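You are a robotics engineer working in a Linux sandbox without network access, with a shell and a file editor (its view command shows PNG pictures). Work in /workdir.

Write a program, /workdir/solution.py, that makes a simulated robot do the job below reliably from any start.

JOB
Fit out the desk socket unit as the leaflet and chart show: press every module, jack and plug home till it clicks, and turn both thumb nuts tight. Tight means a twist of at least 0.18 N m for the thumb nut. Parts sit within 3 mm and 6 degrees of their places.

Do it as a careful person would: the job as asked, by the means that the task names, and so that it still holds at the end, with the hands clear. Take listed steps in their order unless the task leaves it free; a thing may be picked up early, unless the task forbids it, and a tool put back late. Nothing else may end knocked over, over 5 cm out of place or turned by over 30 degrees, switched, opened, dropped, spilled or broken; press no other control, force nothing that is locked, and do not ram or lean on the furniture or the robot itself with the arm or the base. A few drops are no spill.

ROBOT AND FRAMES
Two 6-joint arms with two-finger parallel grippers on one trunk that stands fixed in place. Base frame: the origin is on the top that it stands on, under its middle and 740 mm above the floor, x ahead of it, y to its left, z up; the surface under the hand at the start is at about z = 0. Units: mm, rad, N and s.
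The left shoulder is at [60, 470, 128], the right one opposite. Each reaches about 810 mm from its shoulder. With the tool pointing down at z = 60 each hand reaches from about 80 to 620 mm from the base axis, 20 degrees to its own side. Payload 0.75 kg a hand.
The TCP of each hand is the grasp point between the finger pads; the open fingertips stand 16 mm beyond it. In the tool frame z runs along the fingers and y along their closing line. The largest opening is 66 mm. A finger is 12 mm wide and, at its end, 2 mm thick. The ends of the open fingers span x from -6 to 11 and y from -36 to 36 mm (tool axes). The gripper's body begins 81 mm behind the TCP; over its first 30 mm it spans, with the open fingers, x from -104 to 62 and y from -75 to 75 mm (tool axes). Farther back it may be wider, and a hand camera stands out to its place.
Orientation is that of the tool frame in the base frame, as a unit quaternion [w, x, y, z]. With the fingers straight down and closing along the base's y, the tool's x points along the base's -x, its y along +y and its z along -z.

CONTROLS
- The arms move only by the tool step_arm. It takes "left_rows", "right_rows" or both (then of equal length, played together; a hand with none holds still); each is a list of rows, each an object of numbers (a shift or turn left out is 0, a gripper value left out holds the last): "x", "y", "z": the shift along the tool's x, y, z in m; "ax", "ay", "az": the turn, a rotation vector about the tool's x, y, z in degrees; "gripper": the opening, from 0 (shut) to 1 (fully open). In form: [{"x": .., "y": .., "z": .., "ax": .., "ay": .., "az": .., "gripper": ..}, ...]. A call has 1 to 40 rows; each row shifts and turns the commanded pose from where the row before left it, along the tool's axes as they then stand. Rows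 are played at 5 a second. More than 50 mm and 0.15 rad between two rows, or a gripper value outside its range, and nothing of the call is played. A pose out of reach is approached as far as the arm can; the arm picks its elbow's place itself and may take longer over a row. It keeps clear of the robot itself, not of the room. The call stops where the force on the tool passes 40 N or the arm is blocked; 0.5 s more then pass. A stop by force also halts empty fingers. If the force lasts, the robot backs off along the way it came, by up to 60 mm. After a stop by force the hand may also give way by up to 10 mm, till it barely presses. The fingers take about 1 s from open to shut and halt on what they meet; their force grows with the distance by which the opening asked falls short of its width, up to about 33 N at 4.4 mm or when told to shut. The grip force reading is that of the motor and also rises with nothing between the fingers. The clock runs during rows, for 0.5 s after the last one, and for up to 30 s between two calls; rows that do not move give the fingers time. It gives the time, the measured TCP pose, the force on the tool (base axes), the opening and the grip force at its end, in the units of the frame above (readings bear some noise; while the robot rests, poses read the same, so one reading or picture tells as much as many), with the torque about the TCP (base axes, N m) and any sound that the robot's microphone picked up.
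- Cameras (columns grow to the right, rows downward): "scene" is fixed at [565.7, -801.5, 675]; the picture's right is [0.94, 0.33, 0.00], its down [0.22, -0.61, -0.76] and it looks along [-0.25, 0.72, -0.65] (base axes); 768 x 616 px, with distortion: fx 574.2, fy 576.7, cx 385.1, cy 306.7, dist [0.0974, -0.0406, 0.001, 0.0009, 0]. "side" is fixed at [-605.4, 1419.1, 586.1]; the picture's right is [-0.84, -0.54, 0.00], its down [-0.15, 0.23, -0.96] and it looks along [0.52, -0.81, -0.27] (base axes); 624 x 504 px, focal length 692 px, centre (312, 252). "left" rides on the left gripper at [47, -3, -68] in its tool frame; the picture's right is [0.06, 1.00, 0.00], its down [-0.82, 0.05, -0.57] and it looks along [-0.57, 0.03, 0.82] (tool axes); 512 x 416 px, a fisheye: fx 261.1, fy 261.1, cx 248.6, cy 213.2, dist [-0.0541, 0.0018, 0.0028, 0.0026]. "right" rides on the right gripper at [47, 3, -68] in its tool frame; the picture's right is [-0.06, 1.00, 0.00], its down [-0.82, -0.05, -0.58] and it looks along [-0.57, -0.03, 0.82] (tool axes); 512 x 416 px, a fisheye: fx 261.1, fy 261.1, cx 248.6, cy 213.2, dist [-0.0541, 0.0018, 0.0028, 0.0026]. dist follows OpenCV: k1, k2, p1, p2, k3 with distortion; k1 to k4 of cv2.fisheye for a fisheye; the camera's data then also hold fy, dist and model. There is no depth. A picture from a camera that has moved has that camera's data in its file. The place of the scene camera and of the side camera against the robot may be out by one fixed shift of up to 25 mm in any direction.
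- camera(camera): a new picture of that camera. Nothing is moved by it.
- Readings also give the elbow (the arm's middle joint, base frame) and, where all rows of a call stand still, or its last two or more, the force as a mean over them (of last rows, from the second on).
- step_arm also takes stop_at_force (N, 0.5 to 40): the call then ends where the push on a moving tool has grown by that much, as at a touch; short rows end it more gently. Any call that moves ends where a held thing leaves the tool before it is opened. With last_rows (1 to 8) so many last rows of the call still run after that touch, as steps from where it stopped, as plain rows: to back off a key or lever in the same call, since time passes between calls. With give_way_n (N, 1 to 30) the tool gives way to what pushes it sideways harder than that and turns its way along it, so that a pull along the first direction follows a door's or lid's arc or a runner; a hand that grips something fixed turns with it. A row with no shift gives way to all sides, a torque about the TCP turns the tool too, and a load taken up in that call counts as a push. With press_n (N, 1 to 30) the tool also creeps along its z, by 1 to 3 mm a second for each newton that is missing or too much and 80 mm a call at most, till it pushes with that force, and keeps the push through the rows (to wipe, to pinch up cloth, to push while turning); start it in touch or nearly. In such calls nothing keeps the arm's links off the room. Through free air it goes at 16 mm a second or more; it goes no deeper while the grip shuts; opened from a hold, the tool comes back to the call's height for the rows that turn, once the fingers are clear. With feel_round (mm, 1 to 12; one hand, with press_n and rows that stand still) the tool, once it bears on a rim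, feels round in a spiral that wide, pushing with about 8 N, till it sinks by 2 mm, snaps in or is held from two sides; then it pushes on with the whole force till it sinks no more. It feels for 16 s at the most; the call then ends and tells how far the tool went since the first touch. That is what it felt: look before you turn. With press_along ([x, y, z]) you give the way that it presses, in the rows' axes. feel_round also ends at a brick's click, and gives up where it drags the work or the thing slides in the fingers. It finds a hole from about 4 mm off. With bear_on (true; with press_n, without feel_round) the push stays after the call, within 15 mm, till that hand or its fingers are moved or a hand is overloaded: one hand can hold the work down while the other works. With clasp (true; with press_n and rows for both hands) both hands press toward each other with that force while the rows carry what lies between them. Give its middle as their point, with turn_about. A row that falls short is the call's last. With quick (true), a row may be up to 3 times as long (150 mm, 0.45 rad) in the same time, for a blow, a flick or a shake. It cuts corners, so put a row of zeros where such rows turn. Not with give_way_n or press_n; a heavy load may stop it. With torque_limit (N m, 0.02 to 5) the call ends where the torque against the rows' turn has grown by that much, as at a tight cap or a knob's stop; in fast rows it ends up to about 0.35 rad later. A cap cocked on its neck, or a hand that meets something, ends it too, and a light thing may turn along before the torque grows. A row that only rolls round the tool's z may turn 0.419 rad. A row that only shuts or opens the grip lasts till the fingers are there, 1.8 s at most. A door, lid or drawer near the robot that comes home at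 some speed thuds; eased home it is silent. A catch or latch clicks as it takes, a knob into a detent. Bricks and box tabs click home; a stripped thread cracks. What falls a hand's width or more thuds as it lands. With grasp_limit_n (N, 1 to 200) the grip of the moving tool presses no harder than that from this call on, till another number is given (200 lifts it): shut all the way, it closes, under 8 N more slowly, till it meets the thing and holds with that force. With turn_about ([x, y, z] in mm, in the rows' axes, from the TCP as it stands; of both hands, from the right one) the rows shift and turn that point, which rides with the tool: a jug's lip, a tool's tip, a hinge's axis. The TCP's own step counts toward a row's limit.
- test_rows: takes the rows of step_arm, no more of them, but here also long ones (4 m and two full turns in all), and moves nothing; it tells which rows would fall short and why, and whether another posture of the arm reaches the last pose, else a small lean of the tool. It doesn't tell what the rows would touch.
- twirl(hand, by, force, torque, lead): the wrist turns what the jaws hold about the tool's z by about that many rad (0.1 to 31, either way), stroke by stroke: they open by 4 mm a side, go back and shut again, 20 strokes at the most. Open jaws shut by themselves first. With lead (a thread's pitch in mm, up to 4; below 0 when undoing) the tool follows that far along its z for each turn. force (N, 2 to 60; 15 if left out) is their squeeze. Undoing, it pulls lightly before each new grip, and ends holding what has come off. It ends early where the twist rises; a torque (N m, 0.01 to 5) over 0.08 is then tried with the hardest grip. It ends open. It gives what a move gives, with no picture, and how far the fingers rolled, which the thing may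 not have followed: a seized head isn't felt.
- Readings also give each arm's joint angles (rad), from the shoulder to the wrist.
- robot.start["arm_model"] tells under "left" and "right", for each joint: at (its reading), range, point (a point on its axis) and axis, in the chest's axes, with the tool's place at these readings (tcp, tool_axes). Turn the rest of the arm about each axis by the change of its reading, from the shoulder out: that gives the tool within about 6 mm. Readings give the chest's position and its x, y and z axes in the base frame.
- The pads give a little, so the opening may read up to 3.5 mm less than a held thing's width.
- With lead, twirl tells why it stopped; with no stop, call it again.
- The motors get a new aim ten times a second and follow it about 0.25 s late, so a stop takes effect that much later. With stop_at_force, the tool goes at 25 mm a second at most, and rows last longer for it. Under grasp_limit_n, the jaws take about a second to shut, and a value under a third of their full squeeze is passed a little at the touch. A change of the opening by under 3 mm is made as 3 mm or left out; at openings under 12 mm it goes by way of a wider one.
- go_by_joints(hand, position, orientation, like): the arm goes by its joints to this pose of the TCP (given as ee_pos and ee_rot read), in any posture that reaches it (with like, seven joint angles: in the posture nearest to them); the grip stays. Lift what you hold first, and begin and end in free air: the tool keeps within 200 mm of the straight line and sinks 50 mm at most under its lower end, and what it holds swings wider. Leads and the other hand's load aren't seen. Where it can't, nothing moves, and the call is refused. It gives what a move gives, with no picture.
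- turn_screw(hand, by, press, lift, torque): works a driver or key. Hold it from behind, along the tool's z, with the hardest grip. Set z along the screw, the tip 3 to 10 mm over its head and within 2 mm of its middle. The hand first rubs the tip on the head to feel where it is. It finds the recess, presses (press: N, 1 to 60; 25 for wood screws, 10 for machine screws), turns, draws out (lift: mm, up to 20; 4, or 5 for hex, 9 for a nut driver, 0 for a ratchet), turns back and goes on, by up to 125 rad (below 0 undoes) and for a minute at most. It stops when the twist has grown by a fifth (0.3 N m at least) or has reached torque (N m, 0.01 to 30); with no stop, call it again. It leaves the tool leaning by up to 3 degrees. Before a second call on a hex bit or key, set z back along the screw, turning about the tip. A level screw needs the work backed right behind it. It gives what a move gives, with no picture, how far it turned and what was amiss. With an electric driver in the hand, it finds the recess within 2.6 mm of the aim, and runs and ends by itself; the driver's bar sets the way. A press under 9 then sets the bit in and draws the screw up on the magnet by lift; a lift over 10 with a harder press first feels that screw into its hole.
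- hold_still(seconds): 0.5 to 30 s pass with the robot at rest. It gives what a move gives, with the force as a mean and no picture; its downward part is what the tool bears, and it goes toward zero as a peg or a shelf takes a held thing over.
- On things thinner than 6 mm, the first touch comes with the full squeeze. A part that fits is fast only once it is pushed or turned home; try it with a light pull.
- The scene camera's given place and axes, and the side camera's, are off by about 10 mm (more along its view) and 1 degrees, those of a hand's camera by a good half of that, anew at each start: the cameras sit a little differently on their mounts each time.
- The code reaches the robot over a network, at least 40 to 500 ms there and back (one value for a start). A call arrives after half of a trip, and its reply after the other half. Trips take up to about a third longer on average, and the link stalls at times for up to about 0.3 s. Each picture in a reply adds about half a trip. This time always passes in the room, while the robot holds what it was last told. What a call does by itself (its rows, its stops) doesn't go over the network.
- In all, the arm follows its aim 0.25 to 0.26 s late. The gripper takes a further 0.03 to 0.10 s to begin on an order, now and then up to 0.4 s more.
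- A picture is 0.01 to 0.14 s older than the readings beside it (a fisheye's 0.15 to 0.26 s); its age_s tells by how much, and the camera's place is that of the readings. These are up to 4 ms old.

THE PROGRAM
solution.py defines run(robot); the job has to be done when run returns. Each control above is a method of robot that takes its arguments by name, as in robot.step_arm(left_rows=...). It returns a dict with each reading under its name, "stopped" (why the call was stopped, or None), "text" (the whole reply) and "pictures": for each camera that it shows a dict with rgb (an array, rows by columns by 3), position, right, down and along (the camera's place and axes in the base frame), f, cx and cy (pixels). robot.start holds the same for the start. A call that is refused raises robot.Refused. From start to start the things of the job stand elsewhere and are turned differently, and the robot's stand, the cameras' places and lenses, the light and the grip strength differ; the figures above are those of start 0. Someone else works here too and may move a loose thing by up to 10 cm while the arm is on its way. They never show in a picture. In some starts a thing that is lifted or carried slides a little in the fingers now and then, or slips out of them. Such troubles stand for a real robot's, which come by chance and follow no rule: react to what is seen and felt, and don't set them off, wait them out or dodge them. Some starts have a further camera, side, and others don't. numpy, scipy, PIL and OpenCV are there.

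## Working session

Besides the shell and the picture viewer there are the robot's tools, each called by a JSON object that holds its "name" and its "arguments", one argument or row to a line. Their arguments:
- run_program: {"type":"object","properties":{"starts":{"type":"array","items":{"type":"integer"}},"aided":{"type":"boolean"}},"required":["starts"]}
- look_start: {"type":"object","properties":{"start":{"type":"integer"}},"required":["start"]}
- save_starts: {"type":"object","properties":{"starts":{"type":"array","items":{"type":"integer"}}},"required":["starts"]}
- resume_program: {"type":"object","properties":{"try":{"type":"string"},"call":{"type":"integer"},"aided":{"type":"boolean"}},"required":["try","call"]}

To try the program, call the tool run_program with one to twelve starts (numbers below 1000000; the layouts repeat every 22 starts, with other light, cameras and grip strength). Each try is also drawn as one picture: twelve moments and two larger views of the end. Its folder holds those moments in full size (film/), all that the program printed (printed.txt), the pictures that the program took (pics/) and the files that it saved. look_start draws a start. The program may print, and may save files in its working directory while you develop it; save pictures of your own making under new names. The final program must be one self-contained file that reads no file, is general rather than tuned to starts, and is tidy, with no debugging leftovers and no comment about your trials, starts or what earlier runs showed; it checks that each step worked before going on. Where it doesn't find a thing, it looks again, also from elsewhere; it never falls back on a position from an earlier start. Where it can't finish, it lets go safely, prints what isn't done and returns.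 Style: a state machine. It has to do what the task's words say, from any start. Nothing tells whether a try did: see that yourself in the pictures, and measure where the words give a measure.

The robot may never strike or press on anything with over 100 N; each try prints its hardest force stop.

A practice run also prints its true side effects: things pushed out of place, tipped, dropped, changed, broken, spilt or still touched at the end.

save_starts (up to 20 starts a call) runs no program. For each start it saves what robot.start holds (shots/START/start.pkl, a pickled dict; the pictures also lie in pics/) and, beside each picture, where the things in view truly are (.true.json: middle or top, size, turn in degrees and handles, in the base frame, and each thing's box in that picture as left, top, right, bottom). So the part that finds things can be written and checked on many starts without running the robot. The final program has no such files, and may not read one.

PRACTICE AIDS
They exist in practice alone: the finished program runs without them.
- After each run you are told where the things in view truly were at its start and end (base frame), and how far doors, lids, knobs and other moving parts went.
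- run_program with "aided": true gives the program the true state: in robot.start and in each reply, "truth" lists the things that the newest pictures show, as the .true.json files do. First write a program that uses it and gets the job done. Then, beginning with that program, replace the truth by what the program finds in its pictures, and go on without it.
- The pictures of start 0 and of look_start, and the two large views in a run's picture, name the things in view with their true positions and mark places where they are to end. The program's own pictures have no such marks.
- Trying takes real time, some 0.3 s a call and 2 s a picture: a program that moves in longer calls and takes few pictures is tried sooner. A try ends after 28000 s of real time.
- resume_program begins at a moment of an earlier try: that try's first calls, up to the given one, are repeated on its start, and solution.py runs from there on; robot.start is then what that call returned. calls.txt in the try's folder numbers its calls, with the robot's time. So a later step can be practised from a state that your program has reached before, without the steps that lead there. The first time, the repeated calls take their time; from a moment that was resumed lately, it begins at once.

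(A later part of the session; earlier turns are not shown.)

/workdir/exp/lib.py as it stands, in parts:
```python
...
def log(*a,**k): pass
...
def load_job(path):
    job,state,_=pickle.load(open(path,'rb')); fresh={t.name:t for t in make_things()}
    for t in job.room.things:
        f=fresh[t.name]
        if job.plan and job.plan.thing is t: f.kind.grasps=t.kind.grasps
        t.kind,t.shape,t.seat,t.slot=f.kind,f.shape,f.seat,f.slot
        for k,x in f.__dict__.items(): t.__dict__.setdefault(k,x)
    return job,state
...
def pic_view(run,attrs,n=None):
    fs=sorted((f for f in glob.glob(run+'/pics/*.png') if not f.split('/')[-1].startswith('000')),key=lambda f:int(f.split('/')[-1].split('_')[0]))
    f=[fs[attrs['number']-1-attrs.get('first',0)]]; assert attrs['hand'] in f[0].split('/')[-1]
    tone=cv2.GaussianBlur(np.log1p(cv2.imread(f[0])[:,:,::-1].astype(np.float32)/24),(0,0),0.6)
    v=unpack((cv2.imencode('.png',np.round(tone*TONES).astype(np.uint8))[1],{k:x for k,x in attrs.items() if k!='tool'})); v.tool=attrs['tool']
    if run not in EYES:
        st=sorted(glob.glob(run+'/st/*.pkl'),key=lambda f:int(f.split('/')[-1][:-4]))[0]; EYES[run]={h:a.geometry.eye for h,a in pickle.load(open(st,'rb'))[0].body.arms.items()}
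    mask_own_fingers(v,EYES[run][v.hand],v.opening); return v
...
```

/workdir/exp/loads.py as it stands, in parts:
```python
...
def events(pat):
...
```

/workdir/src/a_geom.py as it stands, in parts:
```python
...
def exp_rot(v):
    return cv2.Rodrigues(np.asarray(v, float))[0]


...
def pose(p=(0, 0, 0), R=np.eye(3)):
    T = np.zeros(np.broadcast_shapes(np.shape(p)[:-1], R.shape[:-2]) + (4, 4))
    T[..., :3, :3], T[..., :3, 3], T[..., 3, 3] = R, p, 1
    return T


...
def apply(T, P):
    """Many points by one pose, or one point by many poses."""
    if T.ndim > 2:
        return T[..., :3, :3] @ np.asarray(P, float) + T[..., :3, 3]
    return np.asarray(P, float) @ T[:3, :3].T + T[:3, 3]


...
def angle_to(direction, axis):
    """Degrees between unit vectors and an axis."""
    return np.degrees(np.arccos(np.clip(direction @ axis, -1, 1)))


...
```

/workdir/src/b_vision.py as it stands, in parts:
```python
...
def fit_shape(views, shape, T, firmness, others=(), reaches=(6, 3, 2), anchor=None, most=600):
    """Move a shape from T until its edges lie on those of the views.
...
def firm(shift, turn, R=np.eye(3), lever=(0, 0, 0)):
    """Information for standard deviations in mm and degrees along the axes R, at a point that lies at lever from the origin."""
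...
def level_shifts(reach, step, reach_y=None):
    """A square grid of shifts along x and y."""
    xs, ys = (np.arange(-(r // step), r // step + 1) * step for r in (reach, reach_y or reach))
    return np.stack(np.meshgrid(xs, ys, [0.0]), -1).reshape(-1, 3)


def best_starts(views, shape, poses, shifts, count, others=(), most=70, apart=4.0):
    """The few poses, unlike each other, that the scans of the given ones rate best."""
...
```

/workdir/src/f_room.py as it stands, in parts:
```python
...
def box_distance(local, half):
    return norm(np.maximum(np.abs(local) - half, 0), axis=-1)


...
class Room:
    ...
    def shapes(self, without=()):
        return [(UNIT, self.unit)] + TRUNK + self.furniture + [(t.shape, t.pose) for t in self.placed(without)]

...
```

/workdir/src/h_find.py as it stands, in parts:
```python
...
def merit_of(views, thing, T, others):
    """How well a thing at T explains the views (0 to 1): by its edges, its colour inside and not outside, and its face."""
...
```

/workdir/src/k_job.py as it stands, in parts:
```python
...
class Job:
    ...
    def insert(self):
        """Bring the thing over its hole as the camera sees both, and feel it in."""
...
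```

```bash
cd /workdir && cat src/d_things.py; cat exp/dev.py exp/lib.py exp/loads.py lg
```

```text
# ---------------------------------------------------------------- the gripper

OPENING = 66.0
TIP = np.array([2.5, 0, 14.5])


def finger_section(z, width):
    """The x and y that a finger spans at a given z of the tool."""
    back = TIP[2] - z
    inner = width / 2 + 0.1 * back
    return (-2.7 - 0.366 * min(back, 66), 7.7 + 0.19 * back if back < 54 else 26.0,
            inner, inner + min(2.0 + 0.32 * max(back, 0), 16.5))


def finger_shape(width):
    """The edges of both fingers that the hand's own camera sees."""
    shape = Shape(1.5)
    for side in (-1, 1):
        def at(x, z, out=0.0):
            return x, side * (width / 2 + 1.51 - 0.1 * z + out), z

        for a, b in (((7.6, 14.5), (-2.6, 14.5)), ((-2.6, 14.5), (-25.3, -47.6)), ((1.2, -3.9), (9.2, -44.7)),
                     ((9.2, -44.7), (18.1, -54.1)), ((15.8, -57.2), (-0.9, -57.1)), ((7.6, 14.5, 1.9), (13.2, -14.8, 9.8))):
            shape.edge(at(*a), at(*b), -side * EY)
        for x in (10.8, -1.3, -13.4):
            shape.outline([at(x + math.cos(a), -63.4 + math.sin(a)) for a in np.arange(8) * math.pi / 4], -side * EY)
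    shape.solid((0, 0, -201), (1, 1, -200))
    return shape.done()


BODY_BOXES = np.array([[(-26, -76, -112), (26, 76, -77)], [(-106, -24, -138), (-56, 24, -81)], [(-60, -26, -132), (-20, 26, -97)],
                       [(24, -10, -92), (62, 10, -64)], [(-40, -36, -170), (28, 36, -105)], [(-36, -36, -232), (36, 36, -165)]], float)


def surface(box, pitch):
    """Points on the faces of a box."""
    axes = [np.linspace(lo, hi, int((hi - lo) / pitch) + 2) for lo, hi in box.T]
    grid = np.stack(np.meshgrid(*axes), -1).reshape(-1, 3)
    return grid[((grid == box[0]) | (grid == box[1])).any(1)]


def finger_corners(widths, levels):
    """The eight corners of each piece of what the two fingers sweep between some openings, cut at the levels."""
    pieces = []
    for side, pair in itertools.product((-1, 1), zip(levels, levels[1:])):
        sections = [finger_section(z, min(widths))[:3] + finger_section(z, max(widths))[3:] for z in pair]
        pieces.append([(sections[k][i], side * sections[k][2 + j], pair[k]) for i, j, k in np.ndindex(2, 2, 2)])
    return np.array(pieces)


def mask_own_fingers(view, mount, width):
    """Strike out the pixels that the hand's own fingers fill."""
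    levels = (14.5, 4, -8, -20, -30, -39, -40, -56, -75)
    for side in (-1, 1):
        for pair in zip(levels, levels[1:]):
            rings = []
            for z in pair:
                x0, x1, y0, y1 = finger_section(z, width)
                rings.append(surface(np.array([(x0, y0, z), (x1, y1 + 1, z)]), 8) * (1, side, 1))
            hull = cv2.convexHull(np.round(view.pixels(apply(inv(mount), np.concatenate(rings)))).astype(np.int32))
            cv2.fillConvexPoly(view.free, hull, 0)
            cv2.polylines(view.free, [hull], True, 0, 4)


# ---------------------------------------------------------------- the unit and its parts, in the unit's axes

HOUSING_TOP, BAY, PITCH = 38.0, 44.3, 48.0
RACK_X, RACK_TOP = -110.0, 23.8
STUD_Y, STUD_TOP = 186.2, 62.1
FRAME_X = 100.0
NUT_TRAVEL = 5.5


def bay_y(number):
    return PITCH * (4 - number)


def unit_shape():
    """The housing, the rack and the frame's stand, which are screwed to the table."""
    shape = Shape(3)
    shape.block(60, 405.2, 0, HOUSING_TOP, skip=("-z",), solid=False)
    shape.solid((-30, -202.6, 0), (30, 202.6, 4))
    for number in range(1, 8):
        shape.rectangle(0, bay_y(number), HOUSING_TOP, BAY, BAY)
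        if number < 7:
            shape.solid((-30, bay_y(number + 1) + BAY / 2, 0), (30, bay_y(number) - BAY / 2, HOUSING_TOP))
    for side in (-1, 1):
        for lo, hi in (((BAY / 2, -202.6, 0), (30, 202.6, HOUSING_TOP)), ((-30, bay_y(1) + BAY / 2, 0), (30, 202.6, HOUSING_TOP)),
                       ((-12, 202, 0), (12, 226, 5))):
            shape.solid(*np.sort(np.array([lo, hi]) * (side, side, 1), axis=0))
        shape.solid(*np.sort(np.array([(RACK_X - 12, 245 * side, 0), (RACK_X + 12, 269 * side, 5)]), axis=0))
        shape.cylinder(0, side * STUD_Y, HOUSING_TOP, STUD_TOP, 4.8, rims=(1,))
    shape.solid((FRAME_X - 26, -172, 0), (FRAME_X + 26, 172, 5))
    for side in (-1, 1):
        shape.solid((FRAME_X - 26, side * 135 - 7, 0), (FRAME_X + 26, side * 135 + 7, 12))
        shape.solid((FRAME_X - 12, side * 184 - 12, 0), (FRAME_X + 12, side * 184 + 12, 5))
    shape.box((RACK_X - 16, -245, 0), (RACK_X + 16, 245, RACK_TOP), skip=("-z",))
    for k in range(4):
        shape.rectangle(RACK_X, 75 + 50 * k, RACK_TOP, 15.6, 16.9)
    shape.rectangle(RACK_X, -30, RACK_TOP, 5.6, 14.5)
    for y in (-132.8, -151.8, -207.8, -226.8):
        shape.circle(RACK_X, y, RACK_TOP, 5.5)
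    return shape.done()


def solid_shape(boxes):
    """A shape that only stands in the way."""
    shape = Shape(1000)
    for lo, hi in boxes:
        shape.box(lo, hi)
    return shape.done()


def board_shape(width, length):
    """A leaning board: x runs up its face and z stands out of it."""
    shape = Shape(4)
    shape.edge((0, -width / 2, 0), (0, width / 2, 0), EZ)
    for side in (-1, 1):
        shape.edge((0, side * width / 2, 0), (length * 0.6, side * width / 2, 0), EZ)
    shape.solid((-2, -width / 2 - 3, -120), (length, width / 2 + 3, 3), inset=4)
    return shape.done()


def frame_shape():
    shape = Shape(3)
    shape.block(58.2, 406, 0, 10, skip=("-z",), solid=False)
    shape.rectangle(0, 0, 10, 47.9, 336)
    for side in (-1, 1):
        shape.circle(0, side * STUD_Y, 10, 6, weight=2)
        for lo, hi in (((24, -203, 0), (29.1, 203, 10)), ((-29.1, 168, 0), (29.1, 203, 10))):
            shape.solid(*np.sort(np.array([lo, hi]) * (side, side, 1), axis=0))
    return shape.done()


def module_shape(face):
    shape = Shape(2.5)
    shape.block(42.7, 42.7, 2, 30, skip=("+z",), solid=False)
    shape.solid((-21.4, -21.4, 0), (21.4, 21.4, 30))
    shape.cores[-1][0, 2] = 2.2
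    shape.block(46.8, 46.8, 30, 42)
    x, y, sx, sy = {"socket": (0, 9.5, 4.6, 4.6), "usb": (11.5, 0, 5.1, 12.5), "carrier": (11.5, 0, 15.3, 16.8),
                    "rocker": (0, 0, 23.4, 16.6), "blank": (0, 0, 0, 0)}[face]
    shape.rocker, grid = face == "rocker", level_shifts(17, 1.2)
    beyond = (np.abs(np.abs(grid[:, :2]) - (x, y)) - (sx / 2, sy / 2)).max(1)
    shape.faces = [(EZ, grid[beyond > 2 + 4 * shape.rocker] + EZ * 42, grid[beyond < -1.2] + EZ * (42 + 3.5 * shape.rocker))]
    shape.faces += [(R[:, 2], (level_shifts(12, 2) + EZ * 21.4) @ R.T + EZ * 16, grid[:0]) for R in rot_z(circle_steps(90)) @ rot_y(rad(90))]
    for side in (-1, 1):
        if face == "socket":
            shape.circle(0, y * side, 42, sx)
        elif face in ("usb", "carrier"):
            shape.rectangle(x * side, 0, 42, sx, sy)
    if face == "socket":
        shape.circle(0, 0, 42, 38.2, weight=0.6)
    if shape.rocker:
        shape.rectangle(0, 0, 45.5, sx, sy, 0.4)
        shape.solid((-sx / 2, -sy / 2, 42), (sx / 2, sy / 2, 48), inset=2.9)
    return shape.done()


def jack_shape(port):
    shape = Shape(1.5)
    shape.block(13.9, 15.6, 1, 18, skip=("+z", "-z"), solid=False)
    shape.block(13.9, 15.6, 0, 3, skip=("+z",), radius=1, solid=False)
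    shape.solid((-7, -7.8, 0), (7, 7.8, 18), inset=0.5)
    shape.block(17.8, 20.7, 18, 28.8)
    if len(port) == 2:
        shape.rectangle(0, 0, 28.8, *port)
    else:
        shape.circle(0, 0, 28.8, *port)
    return shape.done()


def dongle_shape(tongue, body, radius):
    """tongue and body are each (thickness, width, height of the upper end)."""
    shape = Shape(1.5)
    shape.block(*tongue[:2], 0, tongue[2], skip=("+z",))
    shape.block(*body[:2], tongue[2], body[2], radius=radius)
    return shape.done()


def with_pins(shape, length):
    for y in (-9.5, 9.5):
        shape.cylinder(0, y, 1.5, length, 3.7, rims=())
        shape.edge((0, y - 1, 0), (0, y + 1, 0), EX, -EX)
        shape.solid((-1, y - 1, 0), (1, y + 1, 2))
    return shape.done()


def charger_shape():
    shape = Shape(2)
    shape.block(22.6, 35.8, 19.5, 62.8, radius=3)
    return with_pins(shape, 19.5)


def plug_shape():
    shape = Shape(2)
    shape.cylinder(0, 0, 17.9, 20.5, 35.7)
    shape.block(5.8, 23.6, 19, 35, skip=("-z",), radius=1.5)
    return with_pins(shape, 17.9)


def nut_shape():
    shape = Shape(1.5)
    shape.cylinder(0, 0, 1.5, 13.8, 24.7)
    shape.circle(0, 0, 13.8, 6.1, weight=2)
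    shape.solid((-8, -8, 0), (8, 8, 2))
    return shape.done()


UNIT = unit_shape()
BOARDS = ((board_shape(420, 310), 215), (board_shape(340, 220), -210))
BOARD_LEAN = rad(59)
"""dev wrapper: logs, state pickles, resume"""
import sys; sys.path.insert(0,'/workdir/exp')
import lib
from lib import *
import traceback, copy, json
class Proxy:
    def __init__(s,robot,n=0): s.r=robot; s.n=n; s.t=robot.start['t']; s.start=robot.start; s.Refused=robot.Refused; s.picn={}; s.truths=open('truth.pkl','wb')
    def __getattr__(s,name):
        f=getattr(s.r,name)
        def g(**k):
            s.n+=1; r=f(**k); s.t=r.get('t',s.t) or s.t
            if r.get('truth'): pickle.dump((s.n,r['truth']),s.truths); s.truths.flush()
            if name!='camera':
                e=extra(r['text']).replace('; the commanded pose is now the measured one','')
                if e: lib.log('    TEXT',e[:300])
            return r
        return g
def fmt(a):
    if isinstance(a,np.ndarray): return '['+' '.join('%.1f'%x for x in a.ravel())+']'
    if isinstance(a,float): return '%.1f'%a
    if isinstance(a,(list,tuple)): return '('+', '.join(x if isinstance(x,str) else '%.2f'%x if isinstance(x,float) else fmt(x) for x in a)+')'
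    return str(a)
def run(robot,resume=None,patch=None,stop=None,hook=None):
    out=open('log.txt','w'); shows=open('shows.pkl','wb'); os.makedirs('st',exist_ok=True)
    P=Proxy(robot,int(resume.split('/')[-1].split('.')[0]) if resume else 0)
    moves=open('moves.pkl','wb'); play0=lib.Body.play
    def play(s,commands,widths=None,**o):
        pre={a.hand:dict(q0=a.q,c0=a.command,bias=a.bias.copy(),cmds=np.array(c)) for a,c in commands.items()}
        try: return play0(s,commands,widths,**o)
        finally:
            for a in commands: pickle.dump(dict(pre[a.hand],hand=a.hand,n=P.n,q1=a.q,o=o,stopped=s.stopped,force=a.force),moves)
            moves.flush()
    lib.Body.play=play
    def log(*a,job=None,state=None,arm=None,way=None,slow=None):
        if way is not None: pickle.dump(dict(hand=arm.hand,n=P.n,way=np.array(way),slow=slow),moves)
        print('%d %.0f %.0f'%(P.n,P.t,time.process_time()),*map(fmt,a),file=out,flush=True)
        if job is not None and state.name in('CHOOSE','DECIDE','RECOVER'):
            r,job.body.robot=job.body.robot,None
            try: pickle.dump((job,state.name,{k:getattr(lib,k).grasps for k in KINDS}),open('st/%d.pkl'%P.n,'wb'))
            finally: job.body.robot=r
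        if job is not None and hook: hook(job,state)
        if job is not None and stop and stop(job,state): raise KeyboardInterrupt
    def show(view,tag,thing,T,at=None):
        pickle.dump(dict(n=view.call,tag=tag,name=thing.name,T=T,at=at,view={k:x for k,x in view.__dict__.items() if k not in('tone','free','unmasked','maps')}),shows); shows.flush()
    lib.log,lib.show=log,show
    look0=lib.Body.look
    def look(s,arm):
        v=look0(s,arm); v.call=P.n; P.first=v.first=getattr(P,'__dict__').get('first',v.number-1); return v
    lib.Body.look=look
    seek0=lib.Scout.seek
    def seek(s,things,around,views=()):
        if views: pickle.dump(dict(views=[({k:x for k,x in v.__dict__.items() if k not in('tone','free','unmasked','maps')}) for v in views],unit=s.room.unit),open('wide.pkl','wb'))
        return seek0(s,things,around,views)
    lib.Scout.seek=seek
    try:
        if resume:
            job,state=load_job('/workdir/runs/'+resume); job.body.robot=P
            if patch: patch(job)
            job.run(State[state])
        else: Job(P).run()
    except KeyboardInterrupt: print('stopped by dev')
    except Exception: log(traceback.format_exc()); print(traceback.format_exc()[-600:])
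    log('END')
import glob,pickle,time,sys,os,re
def log(*a,**k): pass
def show(*a,**k): pass
for _f in sorted(glob.glob('/workdir/src/[a-y]_*.py')): exec(compile(open(_f).read(),_f,'exec'))
np.set_printoptions(suppress=True,linewidth=200,precision=2)
def tool(p,yaw=0,tilt=0,roll=0): return pose(p,rot_z(rad(yaw))@rot_y(rad(tilt))@rot_x(rad(roll))@DOWN)
def bgr(v): return np.clip(24*np.expm1(v.tone[:,:,::-1]/TONES),0,255).astype(np.uint8)
def overlay(v,items,s=2,box=None,gamma=1.0,rot=False,mask=False):
    im=bgr(v)
    if gamma!=1: im=(255*(im/255.)**gamma).astype(np.uint8)
    if mask: im[cv2.morphologyEx(v.free,cv2.MORPH_GRADIENT,np.ones((2,2),np.uint8))>0]=(255,0,0)
    x0,y0=0,0
    if box is not None:
        x0,y0,x1,y1=[int(b) for b in box]; im=cv2.copyMakeBorder(im,600,600,600,600,0)[y0+600:y1+600,x0+600:x1+600]
    im=cv2.resize(im,None,fx=s,fy=s,interpolation=cv2.INTER_CUBIC if s>1 else cv2.INTER_AREA)
    for k,(sh,T) in enumerate(items):
        idx=seen_points(v,sh,T,[it for j,it in enumerate(items) if j!=k],most=5000) if hasattr(sh,'n1') else slice(None)
        for u in (v.project(apply(T,sh.points[idx]))-(x0,y0)+0.5)*s-0.5:
            cv2.circle(im,(int(u[0]*16),int(u[1]*16)),10 if s<4 else 14,[(0,255,0),(255,0,255),(0,255,255),(255,255,0)][k%4],-1,cv2.LINE_AA,4)
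    return cv2.rotate(im,cv2.ROTATE_180) if rot else im
def zoom(v,p,r,items=(),size=300,gamma=.6,**kw):
    c=np.clip(v.project(p),-200,700); k=norm(v.project(p+v.T[:3,0]*r)-v.project(p)); k=min(max(int(k),8),250)
    return cv2.resize(overlay(v,list(items),size/2/k,(int(c[0])-k,int(c[1])-k,int(c[0])+k,int(c[1])+k),gamma=gamma,rot=True,**kw),(size,size))
def label(im,t):
    for k,l in enumerate(t.split('\n')):
        cv2.putText(im,l,(2,11+12*k),0,.4,(0,0,0),3); cv2.putText(im,l,(2,11+12*k),0,.4,(255,255,255),1)
    return im
def mont(ims,n,out):
    H=max(i.shape[0] for i in ims); W=max(i.shape[1] for i in ims)
    ims=[cv2.copyMakeBorder(i,0,H-i.shape[0],0,W-i.shape[1],0) for i in ims]
    while len(ims)%n: ims.append(np.zeros_like(ims[0]))
    cv2.imwrite(out,np.vstack([np.hstack(ims[i:i+n]) for i in range(0,len(ims),n)]))
def extra(text): return ' | '.join(l for l in text.split('\n') if l.strip() and not re.match(r'(t:|stops so far|left_|right_|chest|(left|right) joints allow)',l))
def pack(v): return (cv2.imencode('.png',v.tone)[1],{k:x for k,x in v.__dict__.items() if k not in('tone','free','unmasked','maps')})
def unpack(e):
    v=View.__new__(View); v.__dict__.update(e[1]); v.tone=cv2.imdecode(e[0],1); v.maps=None
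    v.free=np.zeros(v.tone.shape[:2],np.uint8); v.free[3:-3,3:-3]=1
    y,x=np.ogrid[:v.height,:v.width]; v.free[np.hypot(x-v.centre[0],y-v.centre[1])>262]=0; v.unmasked=v.free.copy()
    if hasattr(v,'tool'): mask_own_fingers(v,inv(v.tool)@v.T,v.opening)
    return v
def rectify(v,z,xr,yr,s=1):
    X,Y=np.meshgrid(np.arange(xr[1],xr[0],-1/s),np.arange(yr[1],yr[0],-1/s),indexing='ij'); uv=v.project(np.stack([X,Y,X*0+z],-1))
    return (sample(bgr(v),uv)*v.is_free(uv)[...,None]).astype(np.uint8)
KINDS='MODULE JACK FRAME NUT PLUG CHARGER STICK RECEIVER DONGLE'.split()
def load_job(path):
    job,state,_=pickle.load(open(path,'rb')); fresh={t.name:t for t in make_things()}
    for t in job.room.things:
        f=fresh[t.name]
        if job.plan and job.plan.thing is t: f.kind.grasps=t.kind.grasps
        t.kind,t.shape,t.seat,t.slot=f.kind,f.shape,f.seat,f.slot
        for k,x in f.__dict__.items(): t.__dict__.setdefault(k,x)
    return job,state
EYES={}
def pic_view(run,attrs,n=None):
    fs=sorted((f for f in glob.glob(run+'/pics/*.png') if not f.split('/')[-1].startswith('000')),key=lambda f:int(f.split('/')[-1].split('_')[0]))
    f=[fs[attrs['number']-1-attrs.get('first',0)]]; assert attrs['hand'] in f[0].split('/')[-1]
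    tone=cv2.GaussianBlur(np.log1p(cv2.imread(f[0])[:,:,::-1].astype(np.float32)/24),(0,0),0.6)
    v=unpack((cv2.imencode('.png',np.round(tone*TONES).astype(np.uint8))[1],{k:x for k,x in attrs.items() if k!='tool'})); v.tool=attrs['tool']
    if run not in EYES:
        st=sorted(glob.glob(run+'/st/*.pkl'),key=lambda f:int(f.split('/')[-1][:-4]))[0]; EYES[run]={h:a.geometry.eye for h,a in pickle.load(open(st,'rb'))[0].body.arms.items()}
    mask_own_fingers(v,EYES[run][v.hand],v.opening); return v
def read_shows(run):
    out=[]; f=open(run+'/shows.pkl','rb')
    while True:
        try: out.append(pickle.load(f))
        except EOFError: return out
import sys; sys.path.insert(0,'/workdir/exp')
from asym import *
def offset(run):
    st=sorted(glob.glob(run+'/st/*.pkl'),key=lambda f:int(f.split('/')[-1][:-4]))[0]; job,_=load_job(st)
    s=int(run.split('start')[-1])%22; L=json.load(open(glob.glob(f'/workdir/shots/{s}/pics/*scene*.true.json')[0]))['things']
    fr=[t for t in L if t['name']=='top frame'][0]; U=np.array((345 if fr['centre'][0]>420 else 295,round((fr['centre'][1]+15)/50)*50-15,0.))
    return job.room.unit@inv(pose(U))
def events(pat):
    th={t.name:t for t in make_things()}
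    for run in sorted(glob.glob('/workdir/runs/'+pat+'*')):
        tr=truths(run); M=offset(run); L={int(l.split()[0]):l for l in open(run+'/log.txt') if '  load ' in l}
        for e in read_shows(run):
            if e['tag']!='load' or e['n'] not in L: continue
            x=[float(a) for a in re.findall(r'-?\d+\.\d+',L[e['n']].split('load')[1])]; tool=e['view']['tool']; T=e['T']
            prior=pose(T[:3,3]-tool[:3,:3]@x[2:5],exp_rot(-tool[:3,:3]@rad(x[5:8]))@T[:3,:3]); t=th[e['name']]
            A=tr.get(e['n'],[]); A=A['things'] if isinstance(A,dict) else A; true=None
            if A and t.kind not in(NUT,PLUG):
                true=min(A,key=lambda a:norm(apply(M,a['centre'])-apply(prior,t.shape.middle)))
                true=(apply(M,true['centre']),true['tilt']) if norm(apply(M,true['centre'])-apply(tool,TIP))<60 else None
            yield run,e,t,prior,x,true
def err(t,T,true): return (norm(apply(T,t.shape.middle)-true[0]),angle_to(T[:3,2],EZ)-true[1])
if __name__=='__main__':
    n=0
    for run,e,t,prior,x,true in events(sys.argv[1]):
        n+=1; jump=norm(apply(e['T'],t.shape.corners)-apply(prior,t.shape.corners),axis=1).max()
        if true is None:
            if jump>5: print(run[-2:],e['n'],t.name[:9],'m%.2f s%.2f jump %.0f'%(x[0],x[1],jump))
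            continue
        a,b=err(t,prior,true),err(t,e['T'],true)
        if b[0]>4.5 or abs(b[1])>6: print(run[-2:],e['n'],t.name[:9],'m%.2f s%.2f jump %.0f'%(x[0],x[1],jump),'prior %.0f %.0f  after %.0f %.0f'%(*a,*b))
        elif jump>5: print(run[-2:],e['n'],t.name[:9],'GOOD jump %.0f'%jump,'prior %.0f %.0f'%a)
    print(n)
#!/bin/bash
# lg RUN from to : compact log
grep -v "  off " /workdir/runs/$1*/log.txt | awk -v a=${2:-0} -v b=${3:-99999} '$1+0>=a && $1+0<=b' | grep -v -E "${4:-APPROACH|CHOOSE|DECIDE|reached|TAKE |place 0|host 0| cal }" | sed 's/the \(left\|right\) tool went since the first touch://; s/stopped in row [0-9]* (\(left\|right\) hand)://; s/it sank and bears again, or is held from two sides/sank/' | awk '{$2="";$3="";print}' | cut -c1-${W:-130}
```

```bash
cd /workdir && for r in runs/031*; do tail -1 $r/log.txt; done; cat runs/031*/log.txt runs/032*/log.txt | grep TEXT | grep -i "first touch" | sed 's/^.*TEXT//; s/-\?[0-9]\+\(\.[0-9]*\)\?/N/g' | sort | uniq -c | sort -rn | head -20 | cut -c1-330; cat src/c_arm.py | sed -n 1,153p | grep -n "def \|^[A-Z]" 
```

```text
972 2361 87 END
810 1715 105 END
927 1864 98 END
1420 2643 169 END
928 1742 84 END
784 2045 132 END
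905 1877 84 END
623 1720 124 END
878 2019 109 END
1654 4088 174 END
     85  the right tool went since the first touch: [N, N, N]
     71  the right tool went since the first touch: [N, N, N] | stopped in row N (right hand): it sank and bears again, or is held from two sides
     43  the right tool went since the first touch: [N, N, N] | heard: snap | stopped in row N (right hand): it sank and bears again, or is held from two sides
     28  the left tool went since the first touch: [N, N, N] | stopped in row N (left hand): it sank and bears again, or is held from two sides
     22  the left tool went since the first touch: [N, N, N]
     20  the left tool went since the first touch: [N, N, N] | heard: snap | stopped in row N (left hand): it sank and bears again, or is held from two sides
5:SIDE = {"left": 1, "right": -1}
6:UPPER, FOREARM, WRIST = np.array([60.0, 0, 300]), 300.0, 199.75
7:JOINT_LOW = np.array([-1.12, -1.70, 0.40, -2.95, 0.22, -3.0])
8:JOINT_HIGH = np.array([1.32, 1.17, 2.65, 2.95, 2.10, 3.0])
9:USUAL = np.array([0.6, 0.3, 1.3, 0, 1.5, 0])
10:ERROR_SD = np.r_[np.radians([1.0, 1.0, 1.0, 2.0, 2.0, 2.0]), np.radians([0.01, 0.1, 0.15, 0.4, 0.5, 1.0]), np.radians([0.2] * 6),
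14:def shoulder(hand):
18:def links(hand, q):
26:def forward(hand, q):
30:def chain(hand, q):
38:def backward(hand, T):
51:def strain(q):
58:def weight_torques(points, axes, T):
72:    def __init__(self, hand, mount):
76:    def set_errors(self, x):
82:    def joint_error(self, q):
86:    def tool(self, q):
89:    def rough_links(self, q):
93:    def rough_joints(self, T):
97:    def joints(self, T):
102:    def slopes(self, q, about):
108:        def turning(axes, points):
116:def loosened(information, lever, shift, turn):
125:    def __init__(self, geometries, unit_pose):
129:    def add(self, view, fit):
136:    def solve(self, rounds=1):
```

```bash
cd /workdir && cat > exp/feels.py <<'EOF'
import sys,glob,re
for run in sorted(glob.glob('/workdir/runs/'+sys.argv[1]+'*')):
    L=[l.split(None,3) for l in open(run+'/log.txt') if '  off ' not in l and len(l.split())>3]; name=''
    for i,l in enumerate(L):
        if l[3].startswith('INSERT'): name=l[3][7:].strip()
        if l[3].startswith('SET_FRAME'): name=''
        if 'first touch' in l[3] and name and re.search(sys.argv[2],name) and 'snap' not in l[3]:
            went=re.search(r'\[.*?\]',l[3]).group(); nxt=[x[3].strip() for x in L[i+1:i+8]]
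            f=[x for x in nxt if x.startswith('felt')][:1]; n=[x for x in nxt if x.startswith('in?')][:1]
            print(run[-2:],l[0],name[:8],went,'HELD' if 'sank' in l[3] else '-',f[0].split(']')[0][4:]+']' if f else '',n[0][4:] if n else '')
EOF
python exp/feels.py 031 'jack|stick' | head -90
```

```text
t0 337 green ja [-0.1, 0.7, 0.0] -  [0.2 0.4 1.7] [-0.0 0.5 2.0 -0.6 -0.0 -0.7]
t0 384 orange j [-1.5, -1.8, -18.3] HELD  [0.6 0.3 -0.0] [0.3 0.7 -0.3 1.4 -0.7 -0.3]
t0 444 orange j [-1.0, -1.0, -18.1] HELD  [0.8 0.5 -0.4] [3.1 0.2 8.8 1.7 -19.4 0.6]
t0 455 orange j [-1.4, -2.4, -18.4] HELD  [0.0 -0.3 -0.4] [-0.4 -0.3 -0.6 0.0 0.1 0.4]
t0 527 purple j [-0.1, -0.3, -15.5] HELD  [0.6 1.0 2.1] [0.8 0.8 1.7 1.3 -1.2 0.0]
t0 570 yellow j [-1.2, -3.4, -17.9] HELD  [0.9 0.0 0.4] [0.1 0.1 -0.0 1.0 0.3 0.3]
t0 628 yellow j [-0.3, -1.0, -0.2] HELD  [0.8 0.6 0.1] [1.0 0.2 -0.1 1.8 -2.8 0.2]
t0 688 yellow j [-0.9, -2.2, -18.2] HELD  [0.6 0.2 -1.0] [0.9 0.2 -0.4 1.6 -1.9 0.1]
t0 749 orange j [-2.1, -2.7, -18.2] HELD  [0.4 0.2 -0.1] [-0.2 0.5 -0.2 1.6 -0.3 -0.1]
t0 810 yellow j [-0.1, -0.2, -16.7] HELD  [0.4 0.6 0.5] [0.2 0.7 0.2 1.0 -2.1 0.4]
t0 871 yellow j [1.0, 0.5, -0.3] -  [0.7 0.2 -0.6] [0.9 0.2 -0.1 -0.8 -0.2 0.2]
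t0 906 orange j [-0.9, -1.8, -17.9] HELD  [0.9 0.7 -0.3] [0.3 0.7 -0.4 1.7 -0.3 -0.1]
t0 965 orange j [-1.7, -2.7, -17.7] HELD  [0.2 -0.3 0.3] [-0.1 0.2 -0.2 1.6 -1.1 -0.1]
11 319 purple j [-1.3, -2.3, -18.3] HELD  [1.2 0.5 0.3] [1.0 0.4 1.2 0.7 -0.4 -0.2]
11 406 green ja [-1.0, -2.8, -18.1] HELD  [0.8 0.8 0.3] [2.1 0.3 0.9 1.2 -2.4 -0.0]
11 567 green ja [-1.2, -2.0, -18.1] HELD  [0.2 0.8 -0.1] [-0.6 0.6 0.9 1.5 0.6 0.2]
11 635 green ja [-1.4, 0.0, -18.3] HELD  [0.0 1.0 -0.3] [-1.0 0.7 0.8 0.8 0.3 0.6]
11 696 purple j [-0.4, -0.1, -16.9] HELD  [0.9 0.5 0.7] [0.9 0.4 1.2 0.3 -0.0 -0.0]
11 758 purple j [-1.6, -0.5, -18.0] HELD  [-0.3 0.8 0.9] [-0.1 0.4 0.5 1.1 -0.2 0.4]
11 816 green ja [-0.5, -0.4, -17.4] HELD  [-0.7 1.1 1.4] [-1.2 0.8 1.3 1.0 0.7 0.4]
11 865 purple j [-1.2, -1.5, -18.3] HELD  [0.5 0.8 0.2] [0.6 0.5 0.4 1.0 -1.0 0.3]
t2 315 yellow j [0.0, -0.7, -17.6] HELD  [0.6 0.8 -0.9] [3.8 0.3 7.8 1.0 -19.6 0.2]
t2 326 yellow j [-2.2, -2.0, -18.2] HELD  [0.3 0.1 -1.2] [-0.0 0.1 -0.4 0.3 0.2 -0.4]
t2 386 yellow j [-1.3, -1.0, -17.8] HELD  [0.0 0.3 -1.4] [0.2 0.2 -0.2 0.4 -0.2 -0.3]
t2 461 purple j [-1.5, -1.0, -17.8] HELD  [0.2 0.9 0.2] [0.6 0.4 -0.4 0.6 -0.6 1.1]
t2 520 purple j [-1.8, -2.5, -18.5] HELD  [-0.5 0.1 -0.5] [0.0 -0.3 -0.2 0.4 -0.6 0.2]
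t2 615 orange j [-1.3, -1.4, -18.1] HELD  [1.1 -0.0 -0.8] [0.1 0.2 0.0 1.0 -0.2 -0.0]
t2 688 green ja [-2.0, -0.2, -18.2] HELD  [-0.6 0.6 -0.1] [-0.0 0.1 1.6 0.4 -2.6 0.5]
t2 755 green ja [-4.7, -4.4, -7.1] -  [-2.5 -0.2 12.0] [-3.1 0.0 12.7 1.3 -2.9 0.7]
t2 764 green ja [-4.0, -2.7, -8.5] HELD  [-2.6 0.5 11.0] [-3.5 -0.0 11.0 0.8 1.4 0.5]
t2 775 green ja [-1.6, -1.0, -18.1] HELD  [0.6 1.1 0.2] [-0.6 0.5 1.3 1.2 -0.9 0.9]
t2 833 purple j [-1.6, -2.5, -17.8] HELD  [-0.1 0.2 0.8] [-1.7 -0.0 1.8 0.9 0.9 0.4]
t2 893 green ja [-0.4, -0.6, -17.0] HELD  [-1.3 0.4 2.0] [0.2 0.1 2.2 0.2 -2.5 0.0]
t2 952 yellow j [-2.9, -2.1, -18.3] HELD  [0.1 0.4 -0.9] [0.4 0.5 0.1 0.2 -0.0 -0.3]
t2 1011 orange j [-2.1, -2.1, -17.8] HELD  [0.2 -0.0 -0.5] [0.3 0.1 0.3 0.8 -2.3 -0.0]
t2 1071 orange j [-0.3, -1.5, -18.3] HELD  [1.2 1.0 -0.8] [0.8 0.7 -0.3 1.3 -0.5 -0.1]
t2 1131 green ja [-1.9, -2.0, -18.4] HELD  [0.8 1.4 -0.3] [-1.6 0.6 2.0 1.5 1.1 0.2]
t2 1190 purple j [-0.6, -0.7, -17.9] HELD  [-0.1 0.6 -0.2] [-0.0 0.6 0.3 0.5 -0.1 0.1]
t2 1251 purple j [-0.3, -0.7, -0.5] HELD  [0.2 1.2 0.8] [0.9 0.4 -0.4 1.6 -1.8 0.5]
t2 1285 yellow j [-2.8, -2.6, -18.1] HELD  [-0.4 0.1 -2.2] [0.0 -0.0 0.2 1.1 0.1 -0.4]
t2 1345 yellow j [1.0, -0.7, 0.0] -  [4.6 2.0 16.7] [3.8 1.9 16.8 1.0 -0.0 0.5]
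t2 1355 yellow j [-2.4, -2.1, -17.9] HELD  [0.0 0.7 -0.6] [0.2 0.5 0.5 1.4 -0.4 -0.4]
t2 1374 orange j [-0.8, -0.4, -17.6] HELD  [0.6 1.5 0.0] [0.8 0.6 0.5 2.2 -1.3 0.1]
t3 314 purple j [-0.6, 0.5, -16.7] HELD  [0.1 -1.1 0.7] [0.4 -0.8 0.4 -0.2 -0.7 -0.2]
t3 374 purple j [0.4, 0.3, -0.5] -  [0.1 -0.3 0.1] [1.9 0.3 2.0 0.0 -4.8 0.7]
t3 513 green ja [0.0, -0.6, -17.0] HELD  [-0.1 0.6 -0.9] [-1.0 0.2 0.7 1.2 0.7 -0.2]
t3 575 green ja [-0.4, -1.1, -18.1] HELD  [0.2 0.7 -1.1] [-1.0 0.2 0.6 1.0 0.3 0.3]
t3 635 purple j [-0.9, -2.1, -18.0] HELD  [0.3 0.6 -0.8] [0.0 0.1 1.9 1.9 -2.3 0.1]
t3 693 green ja [-0.6, 1.0, -1.5] -  [0.2 2.0 19.7] [0.9 1.4 20.2 -0.2 -2.9 -1.0]
t3 703 green ja [-2.9, -1.2, -19.1] HELD  [-1.6 0.4 3.0] [-2.1 0.3 2.4 1.8 0.9 0.3]
t3 763 green ja [-2.1, -2.0, -18.5] HELD  [-0.1 0.1 -0.7] [-1.4 0.1 1.0 1.0 0.7 0.2]
t3 824 green ja [-6.1, -3.5, -10.0] HELD  [-9.5 -1.1 12.2] [8.2 0.3 18.1 2.0 -37.9 3.6]
t3 850 purple j [-1.6, -0.6, -18.2] HELD  [0.2 1.0 -0.4] [0.6 0.5 -0.4 1.6 -1.4 0.1]
t3 908 purple j [-1.6, -1.4, -17.7] HELD  [-0.2 0.0 0.1] [1.3 -0.0 2.3 1.0 -5.7 0.1]
t4 321 green ja [1.3, -1.6, -0.2] -  [4.9 -1.9 20.6] [4.9 -1.5 21.3 -0.8 -0.4 -0.3]
t6 275 purple j [-0.4, -0.2, -16.9] HELD  [1.3 0.4 1.4] [0.9 0.4 1.3 0.8 -0.3 -0.0]
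t6 336 purple j [0.5, 0.2, -0.5] -  [0.3 0.9 0.6] [0.2 0.6 0.6 0.9 0.0 1.9]
t6 492 green ja [-1.7, -2.0, -18.2] HELD  [0.5 0.5 0.3] [0.1 0.6 0.1 1.3 0.2 -0.0]
t6 552 green ja [-0.7, -0.6, -18.1] HELD  [0.1 0.9 0.6] [-0.3 0.6 0.8 0.8 0.3 -0.3]
t6 614 green ja [-0.9, 0.0, 0.1] -  [0.1 -0.0 0.9] [0.0 0.1 0.5 0.7 -0.8 -1.8]
t6 675 purple j [-0.3, -0.6, -0.2] -  [-0.2 0.0 1.4] [0.0 -0.0 0.3 0.6 -0.4 -1.0]
t6 735 purple j [-1.6, -1.2, -18.2] HELD  [0.3 0.5 0.1] [0.5 0.7 0.2 1.2 -0.6 0.1]
t6 794 purple j [0.0, -0.7, -17.2] HELD  [0.1 0.2 0.7] [0.6 0.1 0.2 0.4 -0.3 0.3]
t6 826 green ja [-0.1, -0.5, -17.5] HELD  [-0.8 0.4 0.5] [-0.3 -0.1 0.9 0.1 0.7 -0.4]
t6 885 green ja [-0.5, -0.4, -16.9] HELD  [0.8 0.2 1.6] [0.3 0.1 0.4 0.6 -0.2 -0.8]
t8 351 purple j [-0.8, 0.7, -16.2] HELD  [0.8 -0.2 2.0] [0.5 -0.2 2.1 -0.9 -0.5 0.1]
t9 356 orange j [0.3, 0.4, -0.1] -  [0.3 0.6 0.9] [0.4 0.5 1.2 0.7 -1.1 -0.3]
t9 400 green ja [-0.4, 0.6, 0.0] -  [0.2 0.1 1.1] [0.8 -0.1 1.2 0.1 -2.3 -1.1]
t9 459 purple j [-0.6, 0.0, 0.0] -  [0.5 0.1 1.6] [0.5 0.1 2.1 0.5 -0.8 1.7]
t9 862 memory s [0.6, 2.9, -0.1] -  [5.5 3.0 5.5] [5.7 3.7 10.2 -0.3 -1.9 -0.1]
t9 876 memory s [1.0, -0.4, -0.7] -  [7.5 -0.5 2.9] [8.0 -3.5 2.3 -2.6 -2.0 -2.2]
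t9 890 memory s [0.8, 1.4, 0.3] -  [0.4 1.7 18.5] [0.5 1.5 18.3 -0.4 -0.6 -1.6]
t9 900 memory s [-0.9, 0.6, 0.1] -  [0.2 1.0 18.4] [0.6 0.9 18.3 -0.1 -0.4 -0.1]
t9 910 memory s [-2.0, -0.8, 0.5] -  [-2.4 -1.5 18.5] [-2.3 -1.7 18.6 -0.4 -0.3 -0.3]
t9 920 memory s [-1.7, 0.2, 0.2] -  [0.2 0.8 18.0] [0.4 0.7 18.0 0.2 -0.7 -0.1]
t9 930 memory s [0.0, 0.1, 0.0] -  [0.7 2.3 18.3] [0.7 2.3 18.1 0.5 -0.6 1.0]
t9 944 memory s [0.0, 0.5, -0.1] -  [1.0 0.2 18.5] [1.8 0.2 18.0 -0.3 -0.5 -0.6]
t9 954 memory s [-0.3, -0.1, -0.1] -  [0.7 1.5 18.0] [0.8 0.5 17.8 -0.7 -0.6 -0.4]
t9 964 memory s [-1.2, -0.4, 0.3] -  [-1.2 -1.5 18.1] [-1.3 -1.8 18.0 0.4 -0.3 0.5]
t9 974 memory s [-1.0, 0.3, 0.0] -  [0.8 1.2 18.2] [1.3 1.0 18.1 -0.4 -0.4 1.4]
t9 984 memory s [0.4, -0.1, 0.0] -  [-0.1 1.4 18.4] [0.5 1.2 18.4 0.8 0.1 0.4]
t9 997 memory s [-1.5, -1.6, 0.1] -  [-0.6 -2.1 19.1] [-0.3 -2.2 18.7 -0.1 0.2 0.9]
t9 1007 memory s [-0.1, 0.2, 0.0] -  [0.3 1.3 18.7] [0.5 1.1 18.9 -0.5 0.2 0.2]
t9 1017 memory s [-0.3, -0.6, 0.0] -  [-0.8 -1.3 19.0] [-0.8 -1.7 18.6 -0.2 -0.0 0.7]
t9 1027 memory s [0.1, 1.0, -0.1] -  [1.5 1.6 18.4] [1.4 1.4 18.3 -0.5 0.0 0.9]
t9 1037 memory s [-0.4, -0.3, 0.0] -  [-0.8 1.8 18.2] [-0.6 1.8 18.1 0.4 -0.3 -0.2]
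t9 1050 memory s [-0.6, -0.9, 0.1] -  [0.1 -0.3 18.7] [0.2 -0.4 18.5 -0.1 -0.3 1.0]
t9 1060 memory s [-0.4, 0.2, 0.0] -  [0.2 1.3 19.2] [1.2 1.2 18.5 -0.4 0.0 -0.2]
t9 1070 memory s [-2.3, -1.4, 0.2] -  [-2.9 -1.8 18.7] [-1.4 -1.9 18.3 -0.4 0.0 -1.1]
t9 1080 memory s [-1.2, -0.7, 0.1] -  [0.2 -0.0 18.5] [0.0 -0.6 18.0 -0.4 -0.0 -0.5]Exception ignored on flushing sys.stdout:
BrokenPipeError: [Errno 32] Broken pipe
```

```bash
cd /workdir && cat exp/asym.py | head -20; cat > exp/t_sure.py <<'EOF'
import sys; sys.path.insert(0,'/workdir/exp')
from loads import *
# for every in-hand view of batch: near fit from the pose at the grasp, best rival, and truth
rows=[]; last=None
for run,e,t,prior,x,true in events(sys.argv[1]):
    if last!=run:
        last=run; shuts=[int(l.split()[0]) for l in open(run+'/log.txt') if '  shut ' in l]; key=None
        sts=sorted(int(f.split('/')[-1][:-4]) for f in glob.glob(run+'/st/*.pkl'))
    k=(max(s for s in shuts if s<=e['n']),t.name)
    tool=e['view']['tool']
    if k!=key: key=k; sure=inv(tool)@prior; idx=0
    idx+=1
    if idx>5: continue
    job,_=load_job(run+'/st/%d.pkl'%max(s for s in sts if s<=e['n'])); room=job.room
    th=[a for a in room.things if a.name==t.name][0]; th.pose=None
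    view=pic_view(run,e['view']); others=room.shapes(); R=tool[:3,:3]; pad=apply(tool,PAD); T=tool@sure; shape=th.shape
    def fitted(start,sd=((1.3,.35,1.0),(.7,3,.7))):
        fit=fit_shape([view],shape,start,firm(*sd,R,pad-start[:3,3]),others,(4,3,2),most=300)
        astray=box_distance(apply(inv(fit.T),pad+2*R[:,2])-shape.middle,(shape.hi-shape.lo)/2)
        fit.merit=merit_of([view],th,fit.T,others)-0.03*astray; return fit
    near=fitted(T); tight=fitted(T,((.8,.35,.5),(.7,1,.7)))
    poses=[pose(pad,exp_rot(R[:,1]*rad(turn)))@pose(-pad)@T for turn in range(-24,25,6)]
    rival=max(map(fitted,best_starts([view],shape,poses,level_shifts(7.5,1.5)[:,(0,2,1)]@R.T,6,others,100,2)),key=lambda f:f.merit)
    def far(f): return norm(apply(f.T,shape.corners)-apply(T,shape.corners),axis=1).max()
    rows.append(dict(run=run[-2:],n=e['n'],name=t.name,idx=idx,near=(near.merit,near.score,far(near)),tight=(tight.merit,tight.score,far(tight)),rival=(rival.merit,rival.score,far(rival)),
        errs=None if true is None else [(*(R.T@(apply(S,shape.middle)-true[0])),angle_to(S[:3,2],EZ)-true[1]) for S in (T,near.T,tight.T,rival.T)]))
pickle.dump(rows,open('exp/sure.pkl','wb')); print(len(rows))
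EOF
time python exp/t_sure.py 031
```

```text
import sys; sys.path.insert(0,'/workdir/exp')
from lib import *
import json
def truths(run):
    out={}; f=open(run+'/truth.pkl','rb')
    while True:
        try: n,t=pickle.load(f); out[n]=t
        except EOFError: return out
def items(names,pat='runs/031*'):
    for run in sorted(glob.glob('/workdir/'+pat)):
        tr=truths(run)
        for e in read_shows(run):
            if e['name'] in names and e['n'] in tr:
                T=e['T']; mid=apply(T,(0,0,21)); L=tr[e['n']]; L=L['things'] if isinstance(L,dict) else L
                if not L: continue
                t=min(L,key=lambda t:norm(np.array(t['centre'])-mid))
                if norm(np.array(t['centre'])-mid)>10 or T[2,2]<.9: continue
                d=(np.degrees(np.arctan2(T[1,0],T[0,0]))-(t['yaw']+90)+180)%360-180
                if abs(d)>160: T=T@pose(R=rot_z(np.pi))
                elif abs(d)>20: continue
748
real	5m24.883s
user	5m14.463s
sys	0m9.219s
```

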